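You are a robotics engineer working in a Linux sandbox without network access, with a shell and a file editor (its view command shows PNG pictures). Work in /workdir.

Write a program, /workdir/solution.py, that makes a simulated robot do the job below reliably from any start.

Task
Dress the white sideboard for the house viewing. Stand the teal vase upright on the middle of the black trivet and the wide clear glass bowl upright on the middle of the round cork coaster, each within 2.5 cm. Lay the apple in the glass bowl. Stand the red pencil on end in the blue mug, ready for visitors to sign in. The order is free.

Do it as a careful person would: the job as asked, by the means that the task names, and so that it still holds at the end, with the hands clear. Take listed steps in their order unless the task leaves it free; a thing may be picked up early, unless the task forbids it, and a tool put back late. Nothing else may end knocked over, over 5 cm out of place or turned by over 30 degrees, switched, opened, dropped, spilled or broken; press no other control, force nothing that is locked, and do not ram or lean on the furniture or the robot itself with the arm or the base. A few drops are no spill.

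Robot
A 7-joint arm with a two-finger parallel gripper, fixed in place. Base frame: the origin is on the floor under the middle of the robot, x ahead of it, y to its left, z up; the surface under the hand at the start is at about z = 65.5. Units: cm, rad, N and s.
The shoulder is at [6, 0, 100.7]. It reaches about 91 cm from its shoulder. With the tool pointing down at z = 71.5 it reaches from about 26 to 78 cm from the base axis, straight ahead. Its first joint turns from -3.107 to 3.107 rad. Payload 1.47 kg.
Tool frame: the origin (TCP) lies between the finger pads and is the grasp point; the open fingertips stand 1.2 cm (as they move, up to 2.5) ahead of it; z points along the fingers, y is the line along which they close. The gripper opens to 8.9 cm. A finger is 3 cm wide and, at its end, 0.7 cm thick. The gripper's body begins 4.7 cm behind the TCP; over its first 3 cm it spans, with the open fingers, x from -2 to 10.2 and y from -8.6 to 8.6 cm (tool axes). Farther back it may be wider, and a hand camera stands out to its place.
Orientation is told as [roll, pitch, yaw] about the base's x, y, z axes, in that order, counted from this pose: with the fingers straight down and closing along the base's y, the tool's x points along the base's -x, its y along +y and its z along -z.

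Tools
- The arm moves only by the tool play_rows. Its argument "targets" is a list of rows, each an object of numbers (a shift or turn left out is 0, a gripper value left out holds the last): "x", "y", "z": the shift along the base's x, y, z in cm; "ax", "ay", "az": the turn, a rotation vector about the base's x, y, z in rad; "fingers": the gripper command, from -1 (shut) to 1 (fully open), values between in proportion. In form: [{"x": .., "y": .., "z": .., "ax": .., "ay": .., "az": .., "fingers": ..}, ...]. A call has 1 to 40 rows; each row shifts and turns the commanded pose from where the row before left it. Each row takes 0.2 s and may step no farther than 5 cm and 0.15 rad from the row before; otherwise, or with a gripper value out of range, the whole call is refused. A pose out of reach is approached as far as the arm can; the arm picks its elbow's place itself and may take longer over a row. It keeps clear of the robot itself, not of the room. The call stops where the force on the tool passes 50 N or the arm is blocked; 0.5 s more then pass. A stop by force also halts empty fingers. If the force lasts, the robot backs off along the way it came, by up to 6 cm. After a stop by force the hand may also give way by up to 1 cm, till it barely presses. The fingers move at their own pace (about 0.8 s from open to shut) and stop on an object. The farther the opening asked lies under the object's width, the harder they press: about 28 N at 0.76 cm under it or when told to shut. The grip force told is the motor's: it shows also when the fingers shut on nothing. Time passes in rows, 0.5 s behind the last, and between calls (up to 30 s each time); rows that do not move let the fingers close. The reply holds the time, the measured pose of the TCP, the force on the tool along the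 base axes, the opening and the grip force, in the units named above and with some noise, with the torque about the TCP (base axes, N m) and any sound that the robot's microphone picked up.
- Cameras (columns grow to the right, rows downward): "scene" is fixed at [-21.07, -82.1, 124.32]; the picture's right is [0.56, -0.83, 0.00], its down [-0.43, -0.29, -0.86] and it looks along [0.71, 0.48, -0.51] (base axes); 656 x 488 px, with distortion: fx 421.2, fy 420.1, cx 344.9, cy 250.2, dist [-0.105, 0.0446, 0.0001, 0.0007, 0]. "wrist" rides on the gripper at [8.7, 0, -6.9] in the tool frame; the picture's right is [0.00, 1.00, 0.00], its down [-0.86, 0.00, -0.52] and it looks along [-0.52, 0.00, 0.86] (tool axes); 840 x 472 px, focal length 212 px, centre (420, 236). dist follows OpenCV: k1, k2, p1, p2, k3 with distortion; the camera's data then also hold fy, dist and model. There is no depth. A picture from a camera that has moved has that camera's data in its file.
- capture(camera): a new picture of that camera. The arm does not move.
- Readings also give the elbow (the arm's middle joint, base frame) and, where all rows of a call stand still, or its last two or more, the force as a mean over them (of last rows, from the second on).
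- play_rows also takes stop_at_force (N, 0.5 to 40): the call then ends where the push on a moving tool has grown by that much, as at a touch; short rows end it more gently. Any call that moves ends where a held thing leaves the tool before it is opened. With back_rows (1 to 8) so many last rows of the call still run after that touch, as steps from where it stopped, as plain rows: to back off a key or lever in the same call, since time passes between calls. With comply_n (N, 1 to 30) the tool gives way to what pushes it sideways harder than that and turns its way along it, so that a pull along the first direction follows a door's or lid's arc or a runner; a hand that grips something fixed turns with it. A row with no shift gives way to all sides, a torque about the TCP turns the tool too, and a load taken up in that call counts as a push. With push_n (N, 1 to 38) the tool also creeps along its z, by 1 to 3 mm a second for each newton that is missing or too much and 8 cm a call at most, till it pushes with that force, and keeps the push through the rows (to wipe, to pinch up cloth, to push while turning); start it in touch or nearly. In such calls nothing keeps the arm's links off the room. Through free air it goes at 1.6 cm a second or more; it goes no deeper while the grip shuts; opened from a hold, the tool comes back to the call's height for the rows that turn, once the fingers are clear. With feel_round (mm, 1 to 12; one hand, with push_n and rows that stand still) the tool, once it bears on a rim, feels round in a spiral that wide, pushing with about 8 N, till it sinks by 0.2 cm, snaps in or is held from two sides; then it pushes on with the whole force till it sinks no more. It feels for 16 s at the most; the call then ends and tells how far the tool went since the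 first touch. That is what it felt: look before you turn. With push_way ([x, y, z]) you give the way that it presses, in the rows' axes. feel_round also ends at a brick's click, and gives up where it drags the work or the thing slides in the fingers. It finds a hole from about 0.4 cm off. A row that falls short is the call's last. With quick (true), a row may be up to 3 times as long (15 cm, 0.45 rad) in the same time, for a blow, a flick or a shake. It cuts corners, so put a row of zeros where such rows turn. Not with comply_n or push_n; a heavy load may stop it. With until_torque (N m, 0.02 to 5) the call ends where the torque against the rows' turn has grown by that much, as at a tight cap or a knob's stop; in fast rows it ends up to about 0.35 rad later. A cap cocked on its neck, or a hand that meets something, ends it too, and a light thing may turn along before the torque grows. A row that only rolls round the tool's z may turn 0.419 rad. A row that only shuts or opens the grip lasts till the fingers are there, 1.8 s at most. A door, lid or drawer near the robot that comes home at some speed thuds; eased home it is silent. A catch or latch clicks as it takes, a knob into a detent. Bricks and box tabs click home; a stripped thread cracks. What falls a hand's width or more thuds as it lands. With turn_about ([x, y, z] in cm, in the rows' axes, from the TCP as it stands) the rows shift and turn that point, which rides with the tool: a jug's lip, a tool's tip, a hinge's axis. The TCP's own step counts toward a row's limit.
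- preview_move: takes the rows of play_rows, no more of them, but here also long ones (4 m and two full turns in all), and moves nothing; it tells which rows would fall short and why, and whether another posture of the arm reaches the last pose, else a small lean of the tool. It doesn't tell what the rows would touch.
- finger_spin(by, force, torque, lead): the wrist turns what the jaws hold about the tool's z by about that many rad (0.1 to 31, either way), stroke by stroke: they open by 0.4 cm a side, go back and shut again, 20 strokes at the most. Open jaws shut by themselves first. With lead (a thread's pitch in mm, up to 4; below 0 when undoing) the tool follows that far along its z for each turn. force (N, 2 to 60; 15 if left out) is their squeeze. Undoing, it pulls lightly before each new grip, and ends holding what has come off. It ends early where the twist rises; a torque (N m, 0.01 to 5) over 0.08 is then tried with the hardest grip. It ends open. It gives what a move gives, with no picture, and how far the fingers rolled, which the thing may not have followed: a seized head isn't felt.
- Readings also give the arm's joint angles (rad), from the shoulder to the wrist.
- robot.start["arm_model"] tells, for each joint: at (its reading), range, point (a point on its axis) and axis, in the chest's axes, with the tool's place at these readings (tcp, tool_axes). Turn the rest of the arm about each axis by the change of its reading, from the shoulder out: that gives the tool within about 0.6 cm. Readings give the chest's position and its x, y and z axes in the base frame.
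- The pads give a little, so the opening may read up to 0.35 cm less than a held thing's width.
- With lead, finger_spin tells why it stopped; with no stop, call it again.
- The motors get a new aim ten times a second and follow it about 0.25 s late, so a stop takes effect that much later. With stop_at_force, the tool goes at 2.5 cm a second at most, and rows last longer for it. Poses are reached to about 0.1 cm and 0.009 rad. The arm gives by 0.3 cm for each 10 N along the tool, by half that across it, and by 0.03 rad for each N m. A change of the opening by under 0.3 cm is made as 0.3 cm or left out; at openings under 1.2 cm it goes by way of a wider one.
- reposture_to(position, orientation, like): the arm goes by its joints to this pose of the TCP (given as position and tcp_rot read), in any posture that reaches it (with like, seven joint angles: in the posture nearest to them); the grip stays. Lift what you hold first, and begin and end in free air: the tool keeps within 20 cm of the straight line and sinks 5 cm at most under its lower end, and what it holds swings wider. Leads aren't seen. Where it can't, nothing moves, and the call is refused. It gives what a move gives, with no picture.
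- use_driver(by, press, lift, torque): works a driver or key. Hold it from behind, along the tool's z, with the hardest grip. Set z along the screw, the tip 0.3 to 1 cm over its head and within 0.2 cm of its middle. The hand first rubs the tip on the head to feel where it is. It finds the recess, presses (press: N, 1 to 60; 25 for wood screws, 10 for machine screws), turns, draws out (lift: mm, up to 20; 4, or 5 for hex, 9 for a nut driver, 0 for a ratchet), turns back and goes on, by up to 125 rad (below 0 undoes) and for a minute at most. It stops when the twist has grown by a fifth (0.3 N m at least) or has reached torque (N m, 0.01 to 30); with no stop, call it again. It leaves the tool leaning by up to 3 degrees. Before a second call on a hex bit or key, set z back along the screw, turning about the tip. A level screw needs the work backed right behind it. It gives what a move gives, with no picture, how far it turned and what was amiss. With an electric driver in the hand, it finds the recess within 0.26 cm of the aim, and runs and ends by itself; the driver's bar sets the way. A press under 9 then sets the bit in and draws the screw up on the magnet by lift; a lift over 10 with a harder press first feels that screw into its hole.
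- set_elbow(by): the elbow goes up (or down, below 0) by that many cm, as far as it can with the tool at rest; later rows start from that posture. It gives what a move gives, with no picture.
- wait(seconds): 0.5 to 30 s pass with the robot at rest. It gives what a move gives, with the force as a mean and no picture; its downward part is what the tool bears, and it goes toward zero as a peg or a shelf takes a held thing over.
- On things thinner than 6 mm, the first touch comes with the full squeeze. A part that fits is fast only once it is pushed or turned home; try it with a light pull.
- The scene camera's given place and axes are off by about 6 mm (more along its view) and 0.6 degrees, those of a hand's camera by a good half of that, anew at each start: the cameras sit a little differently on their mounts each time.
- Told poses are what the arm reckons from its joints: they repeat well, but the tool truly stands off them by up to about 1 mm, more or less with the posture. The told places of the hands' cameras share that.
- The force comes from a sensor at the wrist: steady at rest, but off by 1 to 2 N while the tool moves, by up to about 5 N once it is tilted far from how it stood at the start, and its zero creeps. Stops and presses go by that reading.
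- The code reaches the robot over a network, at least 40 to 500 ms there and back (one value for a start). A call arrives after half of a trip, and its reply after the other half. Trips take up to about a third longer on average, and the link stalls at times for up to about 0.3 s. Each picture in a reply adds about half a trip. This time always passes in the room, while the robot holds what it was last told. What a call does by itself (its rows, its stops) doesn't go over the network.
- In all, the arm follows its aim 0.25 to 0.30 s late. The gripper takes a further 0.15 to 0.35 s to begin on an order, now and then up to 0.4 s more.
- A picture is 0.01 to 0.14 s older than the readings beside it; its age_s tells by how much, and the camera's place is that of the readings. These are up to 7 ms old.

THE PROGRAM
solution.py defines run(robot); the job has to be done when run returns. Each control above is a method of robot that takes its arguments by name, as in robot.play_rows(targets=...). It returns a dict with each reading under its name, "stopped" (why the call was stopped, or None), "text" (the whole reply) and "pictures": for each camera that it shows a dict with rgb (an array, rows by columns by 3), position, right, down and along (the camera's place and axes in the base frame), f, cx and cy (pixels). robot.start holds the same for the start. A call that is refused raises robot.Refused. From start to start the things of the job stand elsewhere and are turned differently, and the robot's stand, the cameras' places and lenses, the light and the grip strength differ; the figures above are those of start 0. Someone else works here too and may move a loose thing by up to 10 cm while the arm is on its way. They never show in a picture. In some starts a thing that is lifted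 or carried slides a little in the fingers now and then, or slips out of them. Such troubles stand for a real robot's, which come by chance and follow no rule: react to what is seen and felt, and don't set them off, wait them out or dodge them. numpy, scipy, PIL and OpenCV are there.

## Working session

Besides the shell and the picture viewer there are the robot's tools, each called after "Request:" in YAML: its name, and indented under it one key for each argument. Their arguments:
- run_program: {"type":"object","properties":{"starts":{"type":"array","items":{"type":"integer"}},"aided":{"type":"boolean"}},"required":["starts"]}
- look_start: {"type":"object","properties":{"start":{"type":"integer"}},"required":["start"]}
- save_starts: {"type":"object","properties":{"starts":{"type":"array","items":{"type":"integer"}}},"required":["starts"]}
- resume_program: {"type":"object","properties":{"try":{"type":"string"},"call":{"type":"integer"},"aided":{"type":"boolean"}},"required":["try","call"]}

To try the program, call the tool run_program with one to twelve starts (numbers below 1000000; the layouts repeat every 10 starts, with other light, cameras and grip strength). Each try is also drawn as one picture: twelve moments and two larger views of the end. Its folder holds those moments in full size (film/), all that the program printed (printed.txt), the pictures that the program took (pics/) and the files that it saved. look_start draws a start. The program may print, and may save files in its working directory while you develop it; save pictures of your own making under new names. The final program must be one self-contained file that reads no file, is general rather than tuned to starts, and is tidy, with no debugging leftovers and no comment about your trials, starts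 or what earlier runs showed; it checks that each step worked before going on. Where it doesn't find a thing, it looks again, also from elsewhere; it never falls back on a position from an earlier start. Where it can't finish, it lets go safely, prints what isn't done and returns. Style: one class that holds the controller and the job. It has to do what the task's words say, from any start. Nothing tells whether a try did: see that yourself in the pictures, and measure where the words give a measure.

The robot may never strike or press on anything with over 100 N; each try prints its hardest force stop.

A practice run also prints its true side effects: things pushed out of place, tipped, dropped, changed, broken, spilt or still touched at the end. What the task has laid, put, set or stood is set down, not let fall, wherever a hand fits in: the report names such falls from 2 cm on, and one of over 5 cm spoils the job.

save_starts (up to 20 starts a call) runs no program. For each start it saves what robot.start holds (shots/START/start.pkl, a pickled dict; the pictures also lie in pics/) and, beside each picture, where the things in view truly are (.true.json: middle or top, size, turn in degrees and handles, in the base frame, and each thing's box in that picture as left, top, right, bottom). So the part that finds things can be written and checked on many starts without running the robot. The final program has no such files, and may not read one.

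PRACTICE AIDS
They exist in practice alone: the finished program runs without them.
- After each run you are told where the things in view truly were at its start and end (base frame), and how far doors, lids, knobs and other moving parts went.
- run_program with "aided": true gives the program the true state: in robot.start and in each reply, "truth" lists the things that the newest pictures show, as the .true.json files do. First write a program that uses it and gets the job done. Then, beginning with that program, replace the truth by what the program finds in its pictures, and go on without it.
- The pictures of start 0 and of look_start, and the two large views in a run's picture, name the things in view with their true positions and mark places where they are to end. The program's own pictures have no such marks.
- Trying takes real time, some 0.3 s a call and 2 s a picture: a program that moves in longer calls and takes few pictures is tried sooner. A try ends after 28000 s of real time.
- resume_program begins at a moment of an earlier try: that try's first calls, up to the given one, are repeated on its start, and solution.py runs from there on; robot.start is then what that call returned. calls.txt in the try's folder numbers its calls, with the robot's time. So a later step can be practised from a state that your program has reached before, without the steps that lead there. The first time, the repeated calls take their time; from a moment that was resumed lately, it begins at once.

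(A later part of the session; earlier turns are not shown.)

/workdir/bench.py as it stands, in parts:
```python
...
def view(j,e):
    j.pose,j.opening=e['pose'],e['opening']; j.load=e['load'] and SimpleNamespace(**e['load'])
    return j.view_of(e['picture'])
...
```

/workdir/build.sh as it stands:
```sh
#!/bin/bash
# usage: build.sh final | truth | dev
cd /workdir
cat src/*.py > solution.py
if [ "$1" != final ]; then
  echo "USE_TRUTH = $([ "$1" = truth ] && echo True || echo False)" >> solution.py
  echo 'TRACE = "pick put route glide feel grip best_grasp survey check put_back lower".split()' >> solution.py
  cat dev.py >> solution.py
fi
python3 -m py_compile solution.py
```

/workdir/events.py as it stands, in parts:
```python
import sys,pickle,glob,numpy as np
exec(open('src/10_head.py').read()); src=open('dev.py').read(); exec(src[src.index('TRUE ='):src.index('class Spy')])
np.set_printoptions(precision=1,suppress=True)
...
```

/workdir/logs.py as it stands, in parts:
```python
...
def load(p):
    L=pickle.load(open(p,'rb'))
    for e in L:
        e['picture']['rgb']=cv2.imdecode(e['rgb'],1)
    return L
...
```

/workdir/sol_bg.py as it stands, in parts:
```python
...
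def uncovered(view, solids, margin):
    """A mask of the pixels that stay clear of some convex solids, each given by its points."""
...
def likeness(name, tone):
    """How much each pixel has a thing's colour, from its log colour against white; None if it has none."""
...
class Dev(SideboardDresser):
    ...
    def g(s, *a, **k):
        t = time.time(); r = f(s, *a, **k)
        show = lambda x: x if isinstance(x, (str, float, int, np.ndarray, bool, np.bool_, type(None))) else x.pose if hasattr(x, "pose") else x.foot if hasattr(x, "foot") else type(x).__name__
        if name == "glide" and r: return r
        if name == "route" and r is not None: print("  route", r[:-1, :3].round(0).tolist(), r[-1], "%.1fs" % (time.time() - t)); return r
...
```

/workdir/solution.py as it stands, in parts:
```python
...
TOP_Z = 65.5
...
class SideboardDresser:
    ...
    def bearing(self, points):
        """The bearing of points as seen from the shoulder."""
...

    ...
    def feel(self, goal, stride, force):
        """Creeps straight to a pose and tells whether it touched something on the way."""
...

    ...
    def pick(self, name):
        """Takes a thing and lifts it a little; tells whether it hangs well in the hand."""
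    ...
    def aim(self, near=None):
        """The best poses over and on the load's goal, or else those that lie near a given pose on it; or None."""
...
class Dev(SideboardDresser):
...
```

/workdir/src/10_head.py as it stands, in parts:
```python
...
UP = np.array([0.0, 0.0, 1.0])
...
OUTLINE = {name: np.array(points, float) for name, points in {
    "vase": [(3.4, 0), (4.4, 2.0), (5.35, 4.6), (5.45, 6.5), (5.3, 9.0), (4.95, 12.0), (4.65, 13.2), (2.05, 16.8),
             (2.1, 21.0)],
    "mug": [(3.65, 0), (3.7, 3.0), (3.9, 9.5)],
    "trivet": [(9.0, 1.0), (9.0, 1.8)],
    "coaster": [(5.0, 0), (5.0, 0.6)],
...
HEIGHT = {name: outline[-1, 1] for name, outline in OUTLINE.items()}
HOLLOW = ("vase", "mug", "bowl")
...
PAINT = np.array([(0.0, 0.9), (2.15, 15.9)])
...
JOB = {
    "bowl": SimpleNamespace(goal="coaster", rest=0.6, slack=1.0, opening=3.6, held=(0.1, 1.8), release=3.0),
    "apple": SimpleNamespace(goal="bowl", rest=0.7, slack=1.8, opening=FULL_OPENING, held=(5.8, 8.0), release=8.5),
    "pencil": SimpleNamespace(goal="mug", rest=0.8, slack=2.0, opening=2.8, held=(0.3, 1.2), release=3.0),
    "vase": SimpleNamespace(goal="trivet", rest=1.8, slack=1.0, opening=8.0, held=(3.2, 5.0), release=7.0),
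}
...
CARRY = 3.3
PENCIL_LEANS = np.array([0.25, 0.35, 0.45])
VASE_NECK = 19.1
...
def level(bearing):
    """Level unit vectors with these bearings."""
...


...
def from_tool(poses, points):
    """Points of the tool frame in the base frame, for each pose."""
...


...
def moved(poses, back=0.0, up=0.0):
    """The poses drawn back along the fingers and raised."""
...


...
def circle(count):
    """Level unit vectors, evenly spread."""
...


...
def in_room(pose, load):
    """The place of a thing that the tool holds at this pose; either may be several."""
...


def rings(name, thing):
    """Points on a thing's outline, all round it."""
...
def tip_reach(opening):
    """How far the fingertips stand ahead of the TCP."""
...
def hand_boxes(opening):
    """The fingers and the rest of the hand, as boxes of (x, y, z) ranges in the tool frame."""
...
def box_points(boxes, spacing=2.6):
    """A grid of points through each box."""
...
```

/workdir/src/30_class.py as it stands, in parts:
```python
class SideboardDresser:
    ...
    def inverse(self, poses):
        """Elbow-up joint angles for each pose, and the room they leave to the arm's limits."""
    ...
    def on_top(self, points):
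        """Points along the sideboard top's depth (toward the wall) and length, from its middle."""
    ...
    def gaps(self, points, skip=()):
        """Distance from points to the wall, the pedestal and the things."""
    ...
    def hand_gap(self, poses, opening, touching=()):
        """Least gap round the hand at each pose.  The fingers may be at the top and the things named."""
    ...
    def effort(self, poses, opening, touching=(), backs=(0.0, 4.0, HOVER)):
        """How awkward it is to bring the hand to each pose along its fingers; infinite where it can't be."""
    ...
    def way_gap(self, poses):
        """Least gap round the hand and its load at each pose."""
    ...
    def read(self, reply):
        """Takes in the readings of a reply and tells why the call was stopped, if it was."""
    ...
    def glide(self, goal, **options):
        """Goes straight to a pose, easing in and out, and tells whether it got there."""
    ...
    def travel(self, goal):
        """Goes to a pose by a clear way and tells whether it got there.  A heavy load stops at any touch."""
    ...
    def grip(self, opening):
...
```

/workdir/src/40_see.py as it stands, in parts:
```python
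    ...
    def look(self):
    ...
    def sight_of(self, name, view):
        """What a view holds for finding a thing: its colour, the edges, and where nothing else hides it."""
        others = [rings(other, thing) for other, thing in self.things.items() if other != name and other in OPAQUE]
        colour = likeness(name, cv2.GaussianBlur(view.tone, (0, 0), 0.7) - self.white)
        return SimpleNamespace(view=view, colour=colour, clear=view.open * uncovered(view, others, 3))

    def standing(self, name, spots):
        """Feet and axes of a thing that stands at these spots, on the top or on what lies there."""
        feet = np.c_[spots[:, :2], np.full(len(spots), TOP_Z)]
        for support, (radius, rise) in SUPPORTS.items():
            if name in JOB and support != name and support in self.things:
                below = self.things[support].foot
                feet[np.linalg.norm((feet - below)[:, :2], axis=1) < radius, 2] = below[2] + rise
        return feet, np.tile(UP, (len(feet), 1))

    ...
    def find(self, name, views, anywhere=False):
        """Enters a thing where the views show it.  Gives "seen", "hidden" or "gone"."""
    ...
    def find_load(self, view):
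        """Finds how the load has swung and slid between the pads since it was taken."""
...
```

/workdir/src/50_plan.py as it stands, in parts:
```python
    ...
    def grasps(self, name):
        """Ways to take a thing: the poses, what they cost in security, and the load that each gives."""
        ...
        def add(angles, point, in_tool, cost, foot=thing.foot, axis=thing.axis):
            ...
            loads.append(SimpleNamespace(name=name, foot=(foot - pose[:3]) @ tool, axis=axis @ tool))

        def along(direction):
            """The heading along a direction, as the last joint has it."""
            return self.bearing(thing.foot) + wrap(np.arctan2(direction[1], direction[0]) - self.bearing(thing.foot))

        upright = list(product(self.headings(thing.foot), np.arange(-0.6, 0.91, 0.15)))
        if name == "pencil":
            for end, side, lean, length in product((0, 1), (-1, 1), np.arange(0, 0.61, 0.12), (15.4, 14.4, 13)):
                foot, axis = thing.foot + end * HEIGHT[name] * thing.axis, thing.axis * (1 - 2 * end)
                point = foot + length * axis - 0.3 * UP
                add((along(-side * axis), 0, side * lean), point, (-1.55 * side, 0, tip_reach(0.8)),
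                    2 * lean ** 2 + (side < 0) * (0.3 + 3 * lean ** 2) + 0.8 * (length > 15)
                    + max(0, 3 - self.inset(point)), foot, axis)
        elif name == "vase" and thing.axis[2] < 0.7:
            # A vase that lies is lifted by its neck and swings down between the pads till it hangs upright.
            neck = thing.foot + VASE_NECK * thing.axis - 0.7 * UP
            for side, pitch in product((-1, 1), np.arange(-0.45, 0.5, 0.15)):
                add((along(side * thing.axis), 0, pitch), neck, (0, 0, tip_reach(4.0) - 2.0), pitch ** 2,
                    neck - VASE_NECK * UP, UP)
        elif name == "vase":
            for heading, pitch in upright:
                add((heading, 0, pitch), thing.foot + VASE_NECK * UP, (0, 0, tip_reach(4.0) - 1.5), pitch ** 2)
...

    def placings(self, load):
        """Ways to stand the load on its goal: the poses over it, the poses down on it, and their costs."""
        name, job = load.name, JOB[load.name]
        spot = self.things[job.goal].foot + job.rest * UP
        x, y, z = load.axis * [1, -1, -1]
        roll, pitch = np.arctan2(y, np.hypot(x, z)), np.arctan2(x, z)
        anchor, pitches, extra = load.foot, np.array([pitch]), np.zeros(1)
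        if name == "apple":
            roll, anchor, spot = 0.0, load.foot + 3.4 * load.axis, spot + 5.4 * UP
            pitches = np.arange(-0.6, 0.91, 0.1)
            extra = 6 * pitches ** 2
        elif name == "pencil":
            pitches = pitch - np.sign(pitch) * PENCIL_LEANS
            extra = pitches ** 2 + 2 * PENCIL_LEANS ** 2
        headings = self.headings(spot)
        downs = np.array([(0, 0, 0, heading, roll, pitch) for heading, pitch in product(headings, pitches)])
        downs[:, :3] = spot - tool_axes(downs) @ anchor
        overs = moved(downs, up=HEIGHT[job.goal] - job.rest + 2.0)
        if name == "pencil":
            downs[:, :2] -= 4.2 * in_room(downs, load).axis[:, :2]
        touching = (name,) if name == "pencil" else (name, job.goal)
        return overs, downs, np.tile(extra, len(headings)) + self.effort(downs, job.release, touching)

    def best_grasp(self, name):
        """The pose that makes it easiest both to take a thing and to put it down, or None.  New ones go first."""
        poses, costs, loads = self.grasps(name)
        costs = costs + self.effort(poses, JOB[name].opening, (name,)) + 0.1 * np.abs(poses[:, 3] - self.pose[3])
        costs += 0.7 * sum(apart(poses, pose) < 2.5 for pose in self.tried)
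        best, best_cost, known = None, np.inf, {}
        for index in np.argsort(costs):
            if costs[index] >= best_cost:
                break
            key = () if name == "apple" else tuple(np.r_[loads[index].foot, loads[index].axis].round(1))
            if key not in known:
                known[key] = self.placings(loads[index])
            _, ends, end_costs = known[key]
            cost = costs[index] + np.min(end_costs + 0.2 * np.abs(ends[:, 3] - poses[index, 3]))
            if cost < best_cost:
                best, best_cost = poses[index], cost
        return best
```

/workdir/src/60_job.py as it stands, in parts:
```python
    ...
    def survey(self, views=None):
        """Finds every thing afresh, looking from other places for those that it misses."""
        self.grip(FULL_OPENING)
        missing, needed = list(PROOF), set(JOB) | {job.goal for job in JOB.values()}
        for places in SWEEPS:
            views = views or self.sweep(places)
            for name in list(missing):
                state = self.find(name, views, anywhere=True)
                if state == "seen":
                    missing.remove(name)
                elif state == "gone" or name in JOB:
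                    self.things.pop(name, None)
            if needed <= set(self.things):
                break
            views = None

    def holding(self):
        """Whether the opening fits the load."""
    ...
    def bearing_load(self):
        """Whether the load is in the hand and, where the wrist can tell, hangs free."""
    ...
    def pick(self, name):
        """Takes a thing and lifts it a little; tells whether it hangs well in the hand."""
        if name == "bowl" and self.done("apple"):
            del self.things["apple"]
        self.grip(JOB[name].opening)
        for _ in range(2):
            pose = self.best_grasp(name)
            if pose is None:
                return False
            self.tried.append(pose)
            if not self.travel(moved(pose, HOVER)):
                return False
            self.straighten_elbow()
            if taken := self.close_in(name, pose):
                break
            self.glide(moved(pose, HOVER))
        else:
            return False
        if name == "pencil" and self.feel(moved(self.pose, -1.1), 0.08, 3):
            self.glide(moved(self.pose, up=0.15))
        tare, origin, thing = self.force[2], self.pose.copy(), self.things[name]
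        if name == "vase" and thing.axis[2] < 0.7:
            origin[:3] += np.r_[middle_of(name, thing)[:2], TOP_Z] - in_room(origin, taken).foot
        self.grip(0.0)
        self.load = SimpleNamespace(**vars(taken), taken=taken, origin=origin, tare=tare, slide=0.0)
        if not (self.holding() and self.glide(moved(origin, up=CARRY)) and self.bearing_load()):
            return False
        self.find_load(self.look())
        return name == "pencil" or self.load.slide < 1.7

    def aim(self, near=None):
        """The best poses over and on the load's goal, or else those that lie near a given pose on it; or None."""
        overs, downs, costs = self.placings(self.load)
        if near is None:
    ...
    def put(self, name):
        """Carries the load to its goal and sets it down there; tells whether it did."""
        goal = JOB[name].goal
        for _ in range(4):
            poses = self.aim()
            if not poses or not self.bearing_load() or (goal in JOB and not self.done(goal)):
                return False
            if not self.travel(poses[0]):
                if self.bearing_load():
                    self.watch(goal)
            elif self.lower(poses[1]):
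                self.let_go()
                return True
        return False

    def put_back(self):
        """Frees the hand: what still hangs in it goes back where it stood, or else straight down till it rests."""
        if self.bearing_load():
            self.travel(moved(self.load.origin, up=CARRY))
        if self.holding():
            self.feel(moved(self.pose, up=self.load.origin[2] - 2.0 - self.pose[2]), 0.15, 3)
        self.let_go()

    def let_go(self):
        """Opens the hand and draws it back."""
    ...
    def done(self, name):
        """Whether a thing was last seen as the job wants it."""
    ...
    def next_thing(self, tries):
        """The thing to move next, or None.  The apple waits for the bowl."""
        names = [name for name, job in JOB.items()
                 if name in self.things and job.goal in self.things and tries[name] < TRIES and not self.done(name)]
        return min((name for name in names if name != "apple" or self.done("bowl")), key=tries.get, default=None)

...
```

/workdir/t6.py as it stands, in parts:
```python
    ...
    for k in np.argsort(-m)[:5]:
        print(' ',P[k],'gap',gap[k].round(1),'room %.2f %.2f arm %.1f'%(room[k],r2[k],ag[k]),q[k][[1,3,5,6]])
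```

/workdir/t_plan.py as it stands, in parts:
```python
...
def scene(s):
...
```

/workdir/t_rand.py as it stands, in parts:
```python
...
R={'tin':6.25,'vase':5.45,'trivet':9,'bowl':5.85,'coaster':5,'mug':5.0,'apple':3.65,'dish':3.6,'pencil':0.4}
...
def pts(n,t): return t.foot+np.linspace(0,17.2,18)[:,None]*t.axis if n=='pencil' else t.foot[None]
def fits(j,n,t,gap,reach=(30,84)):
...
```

View /workdir/viz/a.png

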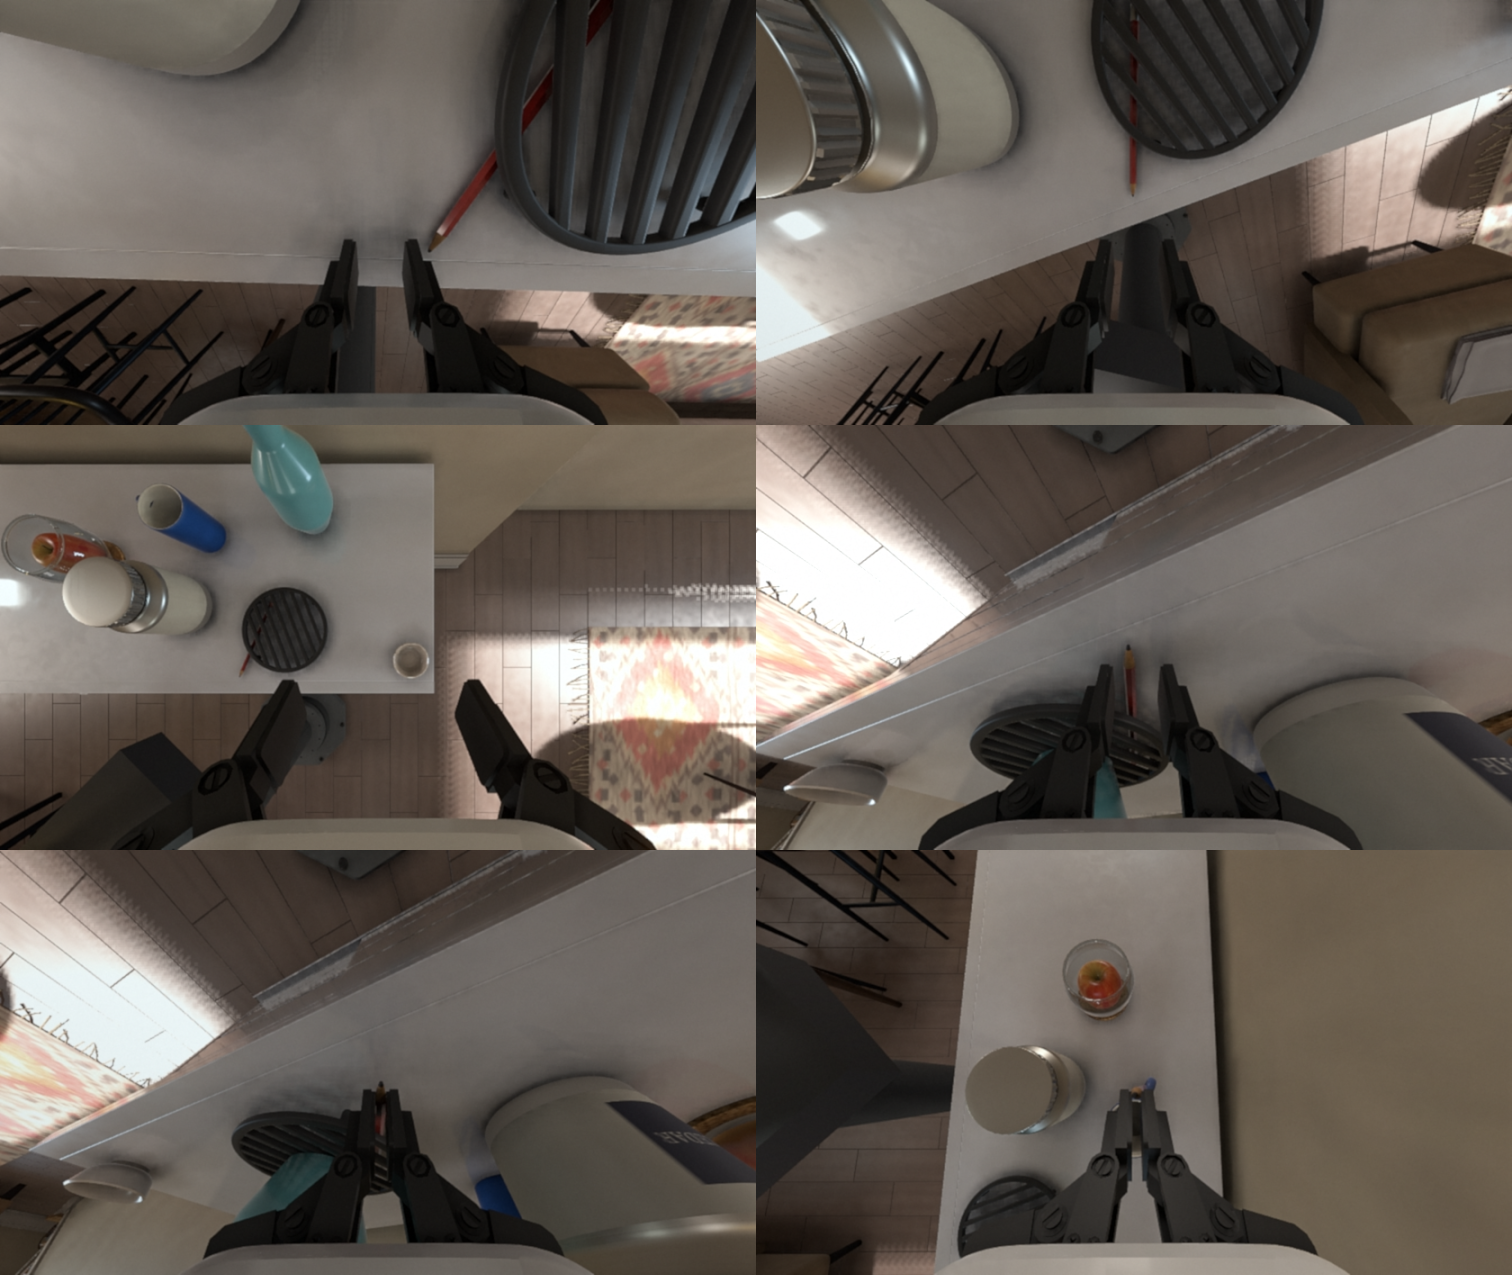

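```bash
cd /workdir; cat > t_pen.py <<'E'
from t_rand import *
# pencil anywhere within 12 cm of its place in the ten layouts, with the other jobs done or not
rng=np.random.default_rng(int(sys.argv[1])); N=0; out={'ok':0,'nopick':0,'noplace':0}; bad=[]
for it in range(int(sys.argv[2])):
    s=it%10; j=scene(s)
    j.things['bowl']=SimpleNamespace(foot=j.things['coaster'].foot+0.6*UP,axis=UP); j.things['apple']=SimpleNamespace(foot=j.things['bowl'].foot+0.7*UP,axis=UP)
    p=j.things['pencil']; R['trivet']=3
    while True:
        b=np.arctan2(p.axis[1],p.axis[0])+rng.uniform(-0.6,0.6); a=level(np.array(b))
        t=SimpleNamespace(foot=mid('pencil',p)+rng.uniform(5,10)*level(np.array(rng.uniform(0,6.3)))-8.6*a,axis=a)
        if fits(j,'pencil',t,0.5,(22,88)): break
    j.things['pencil']=t; j.opening=2.8
    P,c,loads=j.grasps('pencil'); e=j.effort(P,2.8,('pencil',))
    r='ok' if j.best_grasp('pencil') is not None else 'noplace' if np.isfinite(e).any() else 'nopick'
    out[r]+=1
    if r!='ok':
        d={k:round(float(np.linalg.norm((pts('pencil',t)-o.foot)[:,:2],axis=1).min()),1) for k,o in j.things.items() if k!='pencil'}
        print(s,r,{k:v for k,v in d.items() if v<16}); bad.append((s,t))
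print(out)
pickle.dump(bad,open(f'bad{sys.argv[1]}.pkl','wb'))
E
(python3 t_pen.py 1 100 > o1.txt &  python3 t_pen.py 2 100 > o2.txt; wait); cat o1.txt o2.txt
```

```text
8 nopick {'trivet': 11.1, 'mug': 12.5, 'tin': 8.9}
8 nopick {'trivet': 8.6, 'mug': 15.0, 'tin': 14.2}
8 nopick {'trivet': 9.2, 'mug': 13.6, 'tin': 11.2}
8 nopick {'trivet': 6.6, 'tin': 13.8}
8 nopick {'trivet': 9.2, 'tin': 9.1}
8 nopick {'trivet': 7.5, 'mug': 15.4, 'tin': 14.4}
8 nopick {'trivet': 9.0, 'mug': 15.0, 'tin': 13.8}
{'ok': 93, 'nopick': 7, 'noplace': 0}
8 nopick {'trivet': 9.6, 'mug': 13.4, 'tin': 10.4}
8 nopick {'trivet': 7.5, 'tin': 12.0}
8 nopick {'trivet': 9.7, 'mug': 13.1, 'tin': 8.2}
8 nopick {'trivet': 7.1, 'tin': 12.7}
{'ok': 96, 'nopick': 4, 'noplace': 0}
```

```bash
cd /workdir; cat > t8.py <<'E'
from t_rand import *
bad=pickle.load(open('bad1.pkl','rb'))+pickle.load(open('bad2.pkl','rb'))
j=scene(8); S=12; im=np.full((50*S,80*S,3),255,np.uint8)
def px(p): d,l=j.on_top(np.asarray(p)); return (int((40-l)*S),int((25-d)*S))
for n,t in j.things.items():
    if n!='pencil': cv2.circle(im,px(t.foot),int(OUTLINE[n][:,0].max()*S),(0,0,0),1); cv2.putText(im,n,px(t.foot),0,0.5,(0,0,0))
t=j.things['pencil']; cv2.line(im,px(t.foot),px(t.foot+17.2*t.axis),(0,160,0),3)
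for i,(s,t) in enumerate(bad):
    cv2.line(im,px(t.foot),px(t.foot+17.2*t.axis),(0,0,255),1); cv2.putText(im,str(i),px(t.foot),0,0.5,(255,0,0))
    j.things['pencil']=t
    P,c,loads=j.grasps('pencil'); g=np.min([j.hand_gap(moved(P,b),2.8,('pencil',)) for b in (0,4,11)],0); k=np.argsort(-g)[0]
    print(i,'best gap %.2f'%g[k],P[k].round(2),'room %.2f'%j.inverse(P[k:k+1])[1][0], 'gap at opening 1.8: %.2f'%np.min([j.hand_gap(moved(P,b),1.8,('pencil',)) for b in (0,4,11)],0).max())
cv2.imwrite('viz/a.png',im)
E
python3 t8.py
```

```text
0 best gap 0.08 [37.27 20.72 68.56 -2.08  0.   -0.6 ] room 0.28 gap at opening 1.8: 0.32
1 best gap 0.07 [37.25 20.43 68.56 -2.47  0.   -0.6 ] room -0.07 gap at opening 1.8: 0.04
2 best gap -0.50 [43.51 27.7  68.29 -2.12  0.    0.12] room 0.13 gap at opening 1.8: -0.46
3 best gap 0.07 [39.29 12.39 68.56 -1.93  0.   -0.6 ] room 0.47 gap at opening 1.8: 0.04
4 best gap -0.45 [41.69 27.95 68.13 -1.83  0.    0.  ] room 0.46 gap at opening 1.8: -0.06
5 best gap -0.50 [39.3  19.18 68.29 -2.29  0.   -0.12] room 0.20 gap at opening 1.8: -0.46
6 best gap 0.07 [36.72 21.18 68.56 -2.53  0.   -0.6 ] room -0.17 gap at opening 1.8: 0.36
7 best gap -0.57 [38.96 20.74 68.13 -2.08  0.   -0.  ] room 0.32 gap at opening 1.8: -0.37
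8 best gap -0.50 [39.9  14.74 68.29 -1.84  0.   -0.12] room 0.43 gap at opening 1.8: -0.46
9 best gap -0.57 [39.36 21.   68.13 -1.9   0.   -0.  ] room 0.49 gap at opening 1.8: -0.61
10 best gap -0.50 [39.84 15.55 68.29 -1.96  0.   -0.12] room 0.43 gap at opening 1.8: -0.46
```

View /workdir/viz/a.png

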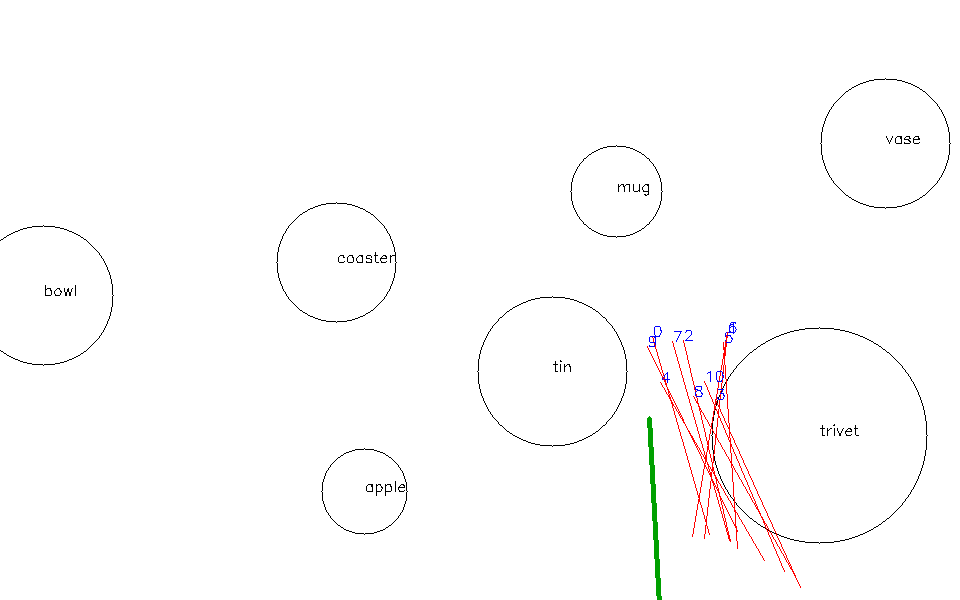

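```bash
cd /workdir; grep -h 'load pencil' runs/01[3-6]*/printed.txt runs/009*/printed.txt | awk '{print $6,$8,$10}' | sort | uniq -c | sort -k2,2g | awk '{printf "%s×(%s %s e%s) ", $1,$2,$3,$4}'; echo; python3 events.py '00[6-9]_*' '01[56]_*' 2>&1 | grep -i slid | cut -c1-110 | head -50
```

```text
1×(-0.20 0.2 e0.0) 1×(-0.18 0.0 e0.2) 1×(-0.04 -0.2 e0.2) 1×(-0.02 -0.2 e0.1) 1×(-0.02 0.2 e0.2) 1×(0.00 -0.2 e0.1) 1×(0.00 -0.4 e0.0) 1×(0.00 -0.8 e0.4) 1×(0.00 -1.0 e0.2) 1×(0.00 0.0 e0.1) 1×(0.00 0.2 e0.1) 1×(0.00 0.2 e0.3) 5×(0.00 -0.4 e0.1) 1×(0.02 -0.2 e0.2) 1×(0.02 -0.8 e0.3) 1×(0.02 0.0 e0.1) 1×(0.02 0.0 e0.2) 1×(0.04 -0.2 e0.1) 1×(0.04 -0.2 e0.3) 1×(0.04 0.0 e0.3) 2×(0.04 -0.2 e0.2) 1×(0.06 -0.2 e0.3) 3×(0.06 -0.2 e0.2) 3×(0.06 -0.2 e0.4) 1×(0.08 0.0 e0.6) 1×(0.44 -0.2 e2.0) 1×(0.48 0.0 e3.0) 1×(0.48 0.0 e3.5) 
 pic16 call51 apple slid [-0.1 -0.   0.4] tilt 0 z [75.0, 81.6] w 6.84
 pic26 call83 pencil slid [-0.5 -0.1  1.1] tilt 28 z [80.7, 87.0] w 0.65
 pic8 call26 bowl slid [-0.1  0.   0.5] tilt 4 z [67.6, 76.7] w 0.72
 pic20 call61 apple slid [-0.1 -0.   0.6] tilt 0 z [77.4, 84.0] w 6.85
 pic26 call81 pencil slid [ 2.9 -0.4 12.7] tilt 18 z [65.4, 66.4] w 0.0
 pic44 call140 vase slid [1.  4.8 6.6] tilt 1 z [65.4, 86.7] w 0.0
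 pic25 call81 pencil slid [ 0.6 -0.1  0.1] tilt 7 z [68.4, 69.3] w 0.7
 pic21 call81 pencil slid [ 0.5 -0.  -0.2] tilt 75 z [77.4, 94.2] w 0.69
 pic25 call99 vase slid [-0.4  0.   1.1] tilt 1 z [68.0, 89.1] w 4.22
 pic31 call123 pencil slid [ 0.6 -0.  -0.2] tilt 76 z [77.5, 94.3] w 0.67
 pic16 call58 apple slid [-0.2 -0.   0.6] tilt 16 z [68.6, 77.7] w 6.84
 pic19 call74 pencil slid [ 0.7 -0.1 -0.2] tilt 75 z [77.6, 94.4] w 0.63
 pic15 call55 apple slid [0.1 0.1 0.4] tilt 17 z [76.2, 85.5] w 7.0
 pic13 call51 pencil slid [ 0.4  0.1 -0.3] tilt 74 z [77.6, 94.3] w 0.75
 pic19 call73 pencil slid [-0.1  0.1 -0.4] tilt 76 z [77.3, 94.1] w 0.67
 pic21 call81 pencil slid [ 0.5  0.1 -0.2] tilt 75 z [77.3, 94.1] w 0.68
 pic23 call81 pencil slid [ 0.5 -0.   0. ] tilt 3 z [68.6, 69.4] w 0.68
 pic32 call114 vase slid [-0.1 -0.1  0.5] tilt 0 z [67.7, 88.7] w 4.25
 pic30 call114 vase slid [-0.4  0.1  0.3] tilt 3 z [68.6, 90.2] w 4.2
 pic21 call75 pencil slid [-0.8  0.1 -0.3] tilt 0 z [68.9, 69.7] w 0.76
 pic30 call111 vase slid [ 0.2 -0.   0.7] tilt 0 z [67.5, 88.6] w 4.32
 pic15 call50 apple slid [ 0.1 -0.   0.5] tilt 1 z [77.5, 84.2] w 6.88
 pic37 call137 pencil slid [ 0.4 -0.  -0.2] tilt 18 z [68.8, 69.8] w 0.67
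 pic21 call74 pencil slid [-0.7 -0.1  0.7] tilt 20 z [66.5, 69.9] w 0.63
 pic39 call138 pencil slid [-0.8 -0.1  1.7] tilt 25 z [65.3, 70.0] w 0.71
 pic40 call142 pencil slid [2.5 0.8 3.5] tilt 93 z [74.3, 91.5] w 0.59
 pic41 call148 pencil slid [ 0.4 -0.   0.4] tilt 95 z [74.4, 91.6] w 0.59
```

```bash
cd /workdir; python3 - <<'E'
def sub(p,a,b):
    s=open(p).read(); assert s.count(a)==1,(p,a,s.count(a)); open(p,'w').write(s.replace(a,b))
sub('src/10_head.py','slack=2.0, opening=2.8,','slack=2.0, opening=2.3,')
sub('src/40_see.py','''        colour = likeness(name, cv2.GaussianBlur(view.tone, (0, 0), 0.7) - self.white)
        return SimpleNamespace(view=view, colour=colour, clear=view.open * uncovered(view, others, 3))
''','''        colour = likeness(name, cv2.GaussianBlur(view.tone, (0, 0), 0.7) - self.white)
        clear = view.open * uncovered(view, others, 3)
        if name == "pencil" and "trivet" in self.things:
            # The pencil fits under the trivet, where it shows only between the bars.
            clear *= np.maximum(uncovered(view, [rings("trivet", self.things["trivet"])], 2), colour > 0.35)
        return SimpleNamespace(view=view, colour=colour, clear=clear)
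''')
sub('src/40_see.py','if name in JOB and support != name and support in self.things:','if name in JOB and name not in (support, "pencil") and support in self.things:')
sub('src/50_plan.py','''            for end, side, lean, length in product((0, 1), (-1, 1), np.arange(0, 0.61, 0.12), (15.4, 14.4, 13)):
                foot, axis = thing.foot + end * HEIGHT[name] * thing.axis, thing.axis * (1 - 2 * end)
                point = foot + length * axis - 0.3 * UP
                add((along(-side * axis), 0, side * lean), point, (-1.55 * side, 0, tip_reach(0.8)),
                    2 * lean ** 2 + (side < 0) * (0.3 + 3 * lean ** 2) + 0.8 * (length > 15)
                    + max(0, 3 - self.inset(point)), foot, axis)
''','''            for end, side, lean, length in product((0, 1), (-1, 1), np.arange(0, 0.61, 0.12), PENCIL_BITES):
                foot, axis = thing.foot + end * HEIGHT[name] * thing.axis, thing.axis * (1 - 2 * end)
                point = foot + length * axis - 0.3 * UP
                if (length - PAINT[-1, 1]) * lean < 0.2:
                    add((along(-side * axis), 0, side * lean), point, (-1.55 * side, 0, tip_reach(0.8)),
                        2 * lean ** 2 + (side < 0) * (0.3 + 3 * lean ** 2) + max(0, length - 14.4)
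                        + max(0, 3 - self.inset(point)), foot, axis)
''')
sub('src/10_head.py','PENCIL_LEANS =','PENCIL_BITES = (13.0, 14.4, 15.4, 16.4, 17.8)\nPENCIL_LEANS =')
sub('src/50_plan.py','''    def placings(self, load):''','''    def drawn_out(self, pose, load):
        """The pose to which the pencil is drawn along its length to get it from under the trivet."""
        pencil, lengths = in_room(pose, load), np.arange(0.5, HEIGHT["pencil"], 0.5)
        if "trivet" not in self.things:
            return pose
        offsets = pencil.foot + lengths[:, None] * pencil.axis - self.things["trivet"].foot
        under = np.linalg.norm(offsets, axis=1) < OUTLINE["trivet"][0, 0] + 1.0
        return pose + np.r_[np.max(lengths * under) * pencil.axis[:2], 0, 0, 0, 0]

    def placings(self, load):''')
sub('src/50_plan.py','''        costs = costs + self.effort(poses, JOB[name].opening, (name,)) + 0.1 * np.abs(poses[:, 3] - self.pose[3])
''','''        effort = self.effort(poses, JOB[name].opening, (name,))
        if name == "pencil":
            ends = np.array([self.drawn_out(pose, load) for pose, load in zip(poses, loads)])
            effort = np.max([self.effort(way, 0.8, (name,), (0.0,)) for way in (ends, (ends + poses) / 2)] + [effort], 0)
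        costs = costs + effort + 0.1 * np.abs(poses[:, 3] - self.pose[3])
''')
sub('src/60_job.py','''        self.grip(0.0)
        self.load = SimpleNamespace(**vars(taken), taken=taken, origin=origin, tare=tare, slide=0.0)
        if not (self.holding() and self.glide(moved(origin, up=CARRY)) and self.bearing_load()):
            return False
        self.find_load(self.look())
        return name == "pencil" or self.load.slide < 1.7
''','''        self.grip(0.0)
        self.load = SimpleNamespace(**vars(taken), taken=taken, origin=origin, tare=tare, slide=0.0)
        if name == "pencil" and self.holding():
            origin[:] = self.drawn_out(origin, taken)
            self.glide(origin, stop_at_force=5)
        if not (self.holding() and self.glide(moved(origin, up=CARRY)) and self.bearing_load()):
            return False
        self.find_load(self.look())
        return self.load.axis @ taken.axis > np.cos(0.3) if name == "pencil" else self.load.slide < 1.7
''')
sub('src/60_job.py','''                self.let_go()
                return True
        return False
''','''                self.let_go()
                return True
            elif goal in HOLLOW:
                break
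        return False

    def free_spot(self):
        """The pose nearest to where the load was taken at which it rests on the top, clear of all else."""
        shifts = np.array([(x, y, 0, 0, 0, 0) for x, y in product(range(-20, 21, 2), repeat=2)])
        poses = self.load.origin + shifts
        inset = self.inset(in_room(poses, self.load).foot).clip(None, self.inset(poses))
        return poses[np.argmin(np.linalg.norm(shifts, axis=1) + 50 * ((inset < 2) | (self.way_gap(poses) < 0.3)))]
''')
sub('src/60_job.py','''what still hangs in it goes back where it stood, or else straight down till it rests."""
        if self.bearing_load():
            self.travel(moved(self.load.origin, up=CARRY))
''','''what still hangs in it goes back where it was, or else straight down till it rests."""
        if self.bearing_load():
            self.travel(moved(self.free_spot(), up=CARRY))
''')
sub('src/60_job.py','self.find(name, views, anywhere=True)','self.find(name, views, anywhere=name in JOB or name not in self.things)')
sub('src/60_job.py','''        """The thing to move next, or None.  The apple waits for the bowl."""''','''        """The thing to move next, or None.  Each has three tries in its turn, and the apple waits for the bowl."""''')
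sub('src/60_job.py','''        return min((name for name in names if name != "apple" or self.done("bowl")), key=tries.get, default=None)''','''        names = [name for name in names if name != "apple" or self.done("bowl")]
        return min(names, key=lambda name: tries[name] // 3, default=None)''')
E
./build.sh dev; sed -i 's/2\.8/JOB["pencil"].opening/g' t_pen.py
(python3 t_pen.py 1 100 > o1.txt &  python3 t_pen.py 2 100 > o2.txt; wait); cat o1.txt o2.txt; python3 t_plan.py
```

```text
8 nopick {'trivet': 11.1, 'mug': 12.5, 'tin': 8.9}
8 nopick {'trivet': 9.2, 'mug': 13.6, 'tin': 11.2}
8 nopick {'trivet': 9.2, 'tin': 9.1}
8 nopick {'trivet': 7.5, 'mug': 15.4, 'tin': 14.4}
{'ok': 96, 'nopick': 4, 'noplace': 0}
8 nopick {'trivet': 9.6, 'mug': 13.4, 'tin': 10.4}
8 nopick {'trivet': 7.5, 'tin': 12.0}
8 nopick {'trivet': 9.7, 'mug': 13.1, 'tin': 8.2}
8 nopick {'trivet': 7.1, 'tin': 12.7}
{'ok': 96, 'nopick': 4, 'noplace': 0}
--- 0
  pencil [0.86 0.   0.36] eff 0.0 -> [ 1.33  0.   -0.86] eff 0.0 lift 22 6.9s
--- 1
  pencil [ 0.82  0.   -0.24] eff 0.0 -> [0.38 0.   0.98] eff 0.1 lift 22 5.1s
--- 2
  pencil [ 0.63  0.   -0.24] eff 0.0 -> [ 0.6  -0.    0.98] eff 0.1 lift 22 5.1s
--- 3
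  pencil [1.15 0.   0.  ] eff 2.2 -> [ 2.67  0.   -1.32] eff 1.3 lift 21 3.1s
--- 4
  pencil [2.29 0.   0.48] eff 0.3 -> [ 2.7  -0.   -0.84] eff 0.8 lift 21 7.9s
--- 5
  pencil [0.77 0.   0.48] eff 0.0 -> [-0.54 -0.   -0.74] eff 0.0 lift 23 5.2s
--- 6
  pencil [-1.75  0.    0.36] eff 0.7 -> [-1.82 -0.   -0.86] eff 0.0 lift 22 4.3s
--- 7
  pencil [1.57 0.   0.24] eff 0.2 -> [ 1.69  0.   -0.98] eff 0.1 lift 22 5.9s
--- 8
  pencil [0.84 0.   0.12] eff 1.0 -> [-1.05  0.   -1.2 ] eff 1.2 lift 21 3.0s
--- 9
  pencil [ 0.66  0.   -0.24] eff 0.0 -> [0.75 0.   0.98] eff 0.1 lift 22 4.1s
```

```bash
cd /workdir; cat > t8.py <<'E'
from t_rand import *
bad=pickle.load(open('bad1.pkl','rb'))+pickle.load(open('bad2.pkl','rb'))
j=scene(8); op=JOB['pencil'].opening
for i,(s,t) in enumerate(bad):
    j.things['pencil']=t
    P,c,loads=j.grasps('pencil'); g=np.min([j.hand_gap(moved(P,b),op,('pencil',)) for b in (0,4,11)],0)
    print(i)
    for k in np.argsort(-g)[:3]:
        f,b=(from_tool(P[k],box_points(x)) for x in hand_boxes(op))
        per={n:(j.gaps(f,[m for m in j.things if m!=n]).min().round(1),j.gaps(b,[m for m in j.things if m!=n]).min().round(1)) for n in ('tin','trivet','mug')}
        print('  gap %.2f'%g[k],P[k].round(2),'len %.1f'%np.linalg.norm(loads[k].foot),'room %.2f %.2f'%(j.inverse(P[k:k+1])[1][0],j.inverse(moved(P[k:k+1],11))[1][0]),{n:(float(a),float(b)) for n,(a,b) in per.items()})
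E
python3 t8.py
```

```text
0
  gap 0.30 [37.13 20.47 68.51 -2.08  0.   -0.36] len 16.1 room 0.31 0.20 {'tin': (8.6, 8.6), 'trivet': (0.3, 4.2), 'mug': (16.4, 12.0)}
  gap 0.30 [37.13 20.47 68.51  1.07  0.    0.36] len 16.1 room 0.31 0.20 {'tin': (8.6, 4.8), 'trivet': (0.3, 4.2), 'mug': (16.4, 12.0)}
  gap 0.12 [37.27 20.72 68.56  1.07  0.    0.6 ] len 15.8 room 0.28 0.19 {'tin': (8.0, 6.9), 'trivet': (0.1, 3.7), 'mug': (16.2, 10.8)}
1
  gap -0.48 [38.41 19.42 68.29 -2.12  0.   -0.12] len 15.4 room 0.38 0.35 {'tin': (9.7, 8.0), 'trivet': (-0.5, 4.4), 'mug': (18.0, 13.8)}
  gap -0.48 [38.41 19.42 68.29  1.02  0.    0.12] len 15.4 room 0.43 0.35 {'tin': (9.7, 5.2), 'trivet': (-0.5, 4.4), 'mug': (18.0, 10.8)}
  gap -0.48 [43.51 27.7  68.29 -2.12  0.    0.12] len 12.0 room 0.13 0.13 {'tin': (2.4, 0.0), 'trivet': (-0.5, 4.4), 'mug': (9.3, 4.2)}
2
  gap -0.26 [41.69 27.95 68.13 -1.83  0.    0.  ] len 14.0 room 0.46 0.46 {'tin': (2.0, -0.0), 'trivet': (-0.3, 4.3), 'mug': (9.9, 5.7)}
  gap -0.33 [41.52 27.28 68.29 -1.83  0.    0.12] len 13.4 room 0.36 0.36 {'tin': (2.2, -0.3), 'trivet': (-0.3, 4.4), 'mug': (10.2, 5.4)}
  gap -0.48 [38.66 16.53 68.29 -1.83  0.   -0.12] len 15.4 room 0.41 0.35 {'tin': (13.2, 11.1), 'trivet': (-0.5, 4.4), 'mug': (18.4, 15.6)}
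3
  gap -0.48 [39.3  19.18 68.29 -2.29  0.   -0.12] len 14.4 room 0.20 0.27 {'tin': (9.7, 7.7), 'trivet': (-0.5, 4.4), 'mug': (18.7, 13.3)}
  gap -0.48 [38.64 18.42 68.29 -2.29  0.   -0.12] len 15.4 room 0.21 0.28 {'tin': (10.4, 8.5), 'trivet': (-0.5, 4.4), 'mug': (18.3, 12.7)}
  gap -0.48 [39.3  19.18 68.29  0.85  0.    0.12] len 14.4 room 0.45 0.36 {'tin': (9.7, 7.3), 'trivet': (-0.5, 4.4), 'mug': (18.7, 10.6)}
4
  gap -0.48 [38.32 19.59 68.29 -2.08  0.   -0.12] len 15.4 room 0.42 0.35 {'tin': (9.7, 8.0), 'trivet': (-0.5, 4.4), 'mug': (18.0, 14.2)}
  gap -0.48 [38.32 19.59 68.29  1.06  0.    0.12] len 15.4 room 0.43 0.35 {'tin': (9.7, 4.6), 'trivet': (-0.5, 4.4), 'mug': (18.0, 10.8)}
  gap -0.51 [38.81 20.47 68.29  1.06  0.    0.12] len 14.4 room 0.46 0.38 {'tin': (8.8, 4.1), 'trivet': (-0.5, 4.4), 'mug': (18.2, 9.8)}
5
  gap -0.48 [39.9  14.74 68.29 -1.84  0.   -0.12] len 14.4 room 0.43 0.36 {'tin': (15.0, 13.0), 'trivet': (-0.5, 4.4), 'mug': (19.7, 16.9)}
  gap -0.48 [39.63 13.78 68.29 -1.84  0.   -0.12] len 15.4 room 0.41 0.35 {'tin': (15.9, 14.0), 'trivet': (-0.5, 4.4), 'mug': (19.4, 16.6)}
  gap -0.48 [39.9  14.74 68.29  1.3   0.    0.12] len 14.4 room 0.43 0.36 {'tin': (15.0, 8.4), 'trivet': (-0.5, 4.4), 'mug': (19.7, 14.4)}
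6
  gap -0.59 [40.14 23.27 68.13 -1.9   0.   -0.  ] len 11.7 room 0.45 0.45 {'tin': (6.2, 4.0), 'trivet': (-0.6, 4.3), 'mug': (15.1, 10.6)}
  gap -0.59 [39.69 21.94 68.13 -1.9   0.   -0.  ] len 13.0 room 0.47 0.47 {'tin': (7.5, 5.1), 'trivet': (-0.6, 4.3), 'mug': (16.5, 12.0)}
  gap -0.59 [39.36 21.   68.13 -1.9   0.   -0.  ] len 14.0 room 0.49 0.49 {'tin': (8.5, 5.9), 'trivet': (-0.6, 4.3), 'mug': (17.5, 13.0)}
7
  gap -0.48 [39.84 15.55 68.29 -1.96  0.   -0.12] len 14.4 room 0.43 0.36 {'tin': (14.0, 12.3), 'trivet': (-0.5, 4.4), 'mug': (19.5, 16.6)}
  gap -0.48 [39.46 14.62 68.29 -1.96  0.   -0.12] len 15.4 room 0.40 0.33 {'tin': (14.9, 13.2), 'trivet': (-0.5, 4.4), 'mug': (19.1, 16.2)}
  gap -0.48 [39.84 15.55 68.29  1.18  0.    0.12] len 14.4 room 0.43 0.36 {'tin': (14.0, 8.2), 'trivet': (-0.5, 4.4), 'mug': (19.5, 13.8)}
```

```bash
cd /workdir; cat build.sh; cat > stage.py <<'E'

_survey = Dev.survey
def staged(s, views=None):
    _survey(s, views)
    if views is None: return
    b = s.things["bowl"].foot
    if np.hypot(b[0] - 6, b[1]) > 78:
        spot = np.array([6, 0, TOP_Z]) + 86.5 * level(s.bearing(b) - (0.0 if s.inset(b) > 10 else 0.2))
        print("STAGE bowl to", spot, s.inset(spot))
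        s.things["coaster"] = SimpleNamespace(foot=spot - 0.6 * UP, axis=UP)
        assert s.pick("bowl")
        over, down = s.aim(); s.travel(over); s.feel(moved(down, up=-1), 0.15, 3); s.let_go()
        del s.things["coaster"]
    else:
        t = s.things["trivet"].foot
        assert s.pick("pencil")
        best = None
        for turn in np.arange(-1.5, 1.5, 0.1):
            pose = s.load.origin.copy(); pose[3] += turn
            p = in_room(pose, s.load)
            pose[:2] += (t + 11 * p.axis + 2.0 * np.cross(UP, p.axis) - p.foot)[:2]
            end = pose.copy(); end[:2] -= 13.5 * p.axis[:2]
            c = s.effort(np.array([pose, end]), 2.3, ("pencil", "trivet")).max() + abs(turn) + 10 * (s.inset(pose) < 1)
            if best is None or c < best[0]: best = c, pose, end
        print("STAGE pencil", best)
        s.travel(moved(best[1], up=3.3)); s.feel(moved(best[1], up=-0.5), 0.15, 2); s.glide(moved(s.pose, up=0.15))
        end = best[2]; end[2] = s.pose[2]; s.feel(end, 0.4, 2); s.let_go()
    _survey(s)
Dev.survey = staged
E
./build.sh dev; cat stage.py >> solution.py
```

```text
#!/bin/bash
# usage: build.sh final | truth | dev
cd /workdir
cat src/*.py > solution.py
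if [ "$1" != final ]; then
  echo "USE_TRUTH = $([ "$1" = truth ] && echo True || echo False)" >> solution.py
  echo 'TRACE = "pick put route glide feel grip best_grasp survey check put_back lower".split()' >> solution.py
  cat dev.py >> solution.py
fi
python3 -m py_compile solution.py
```

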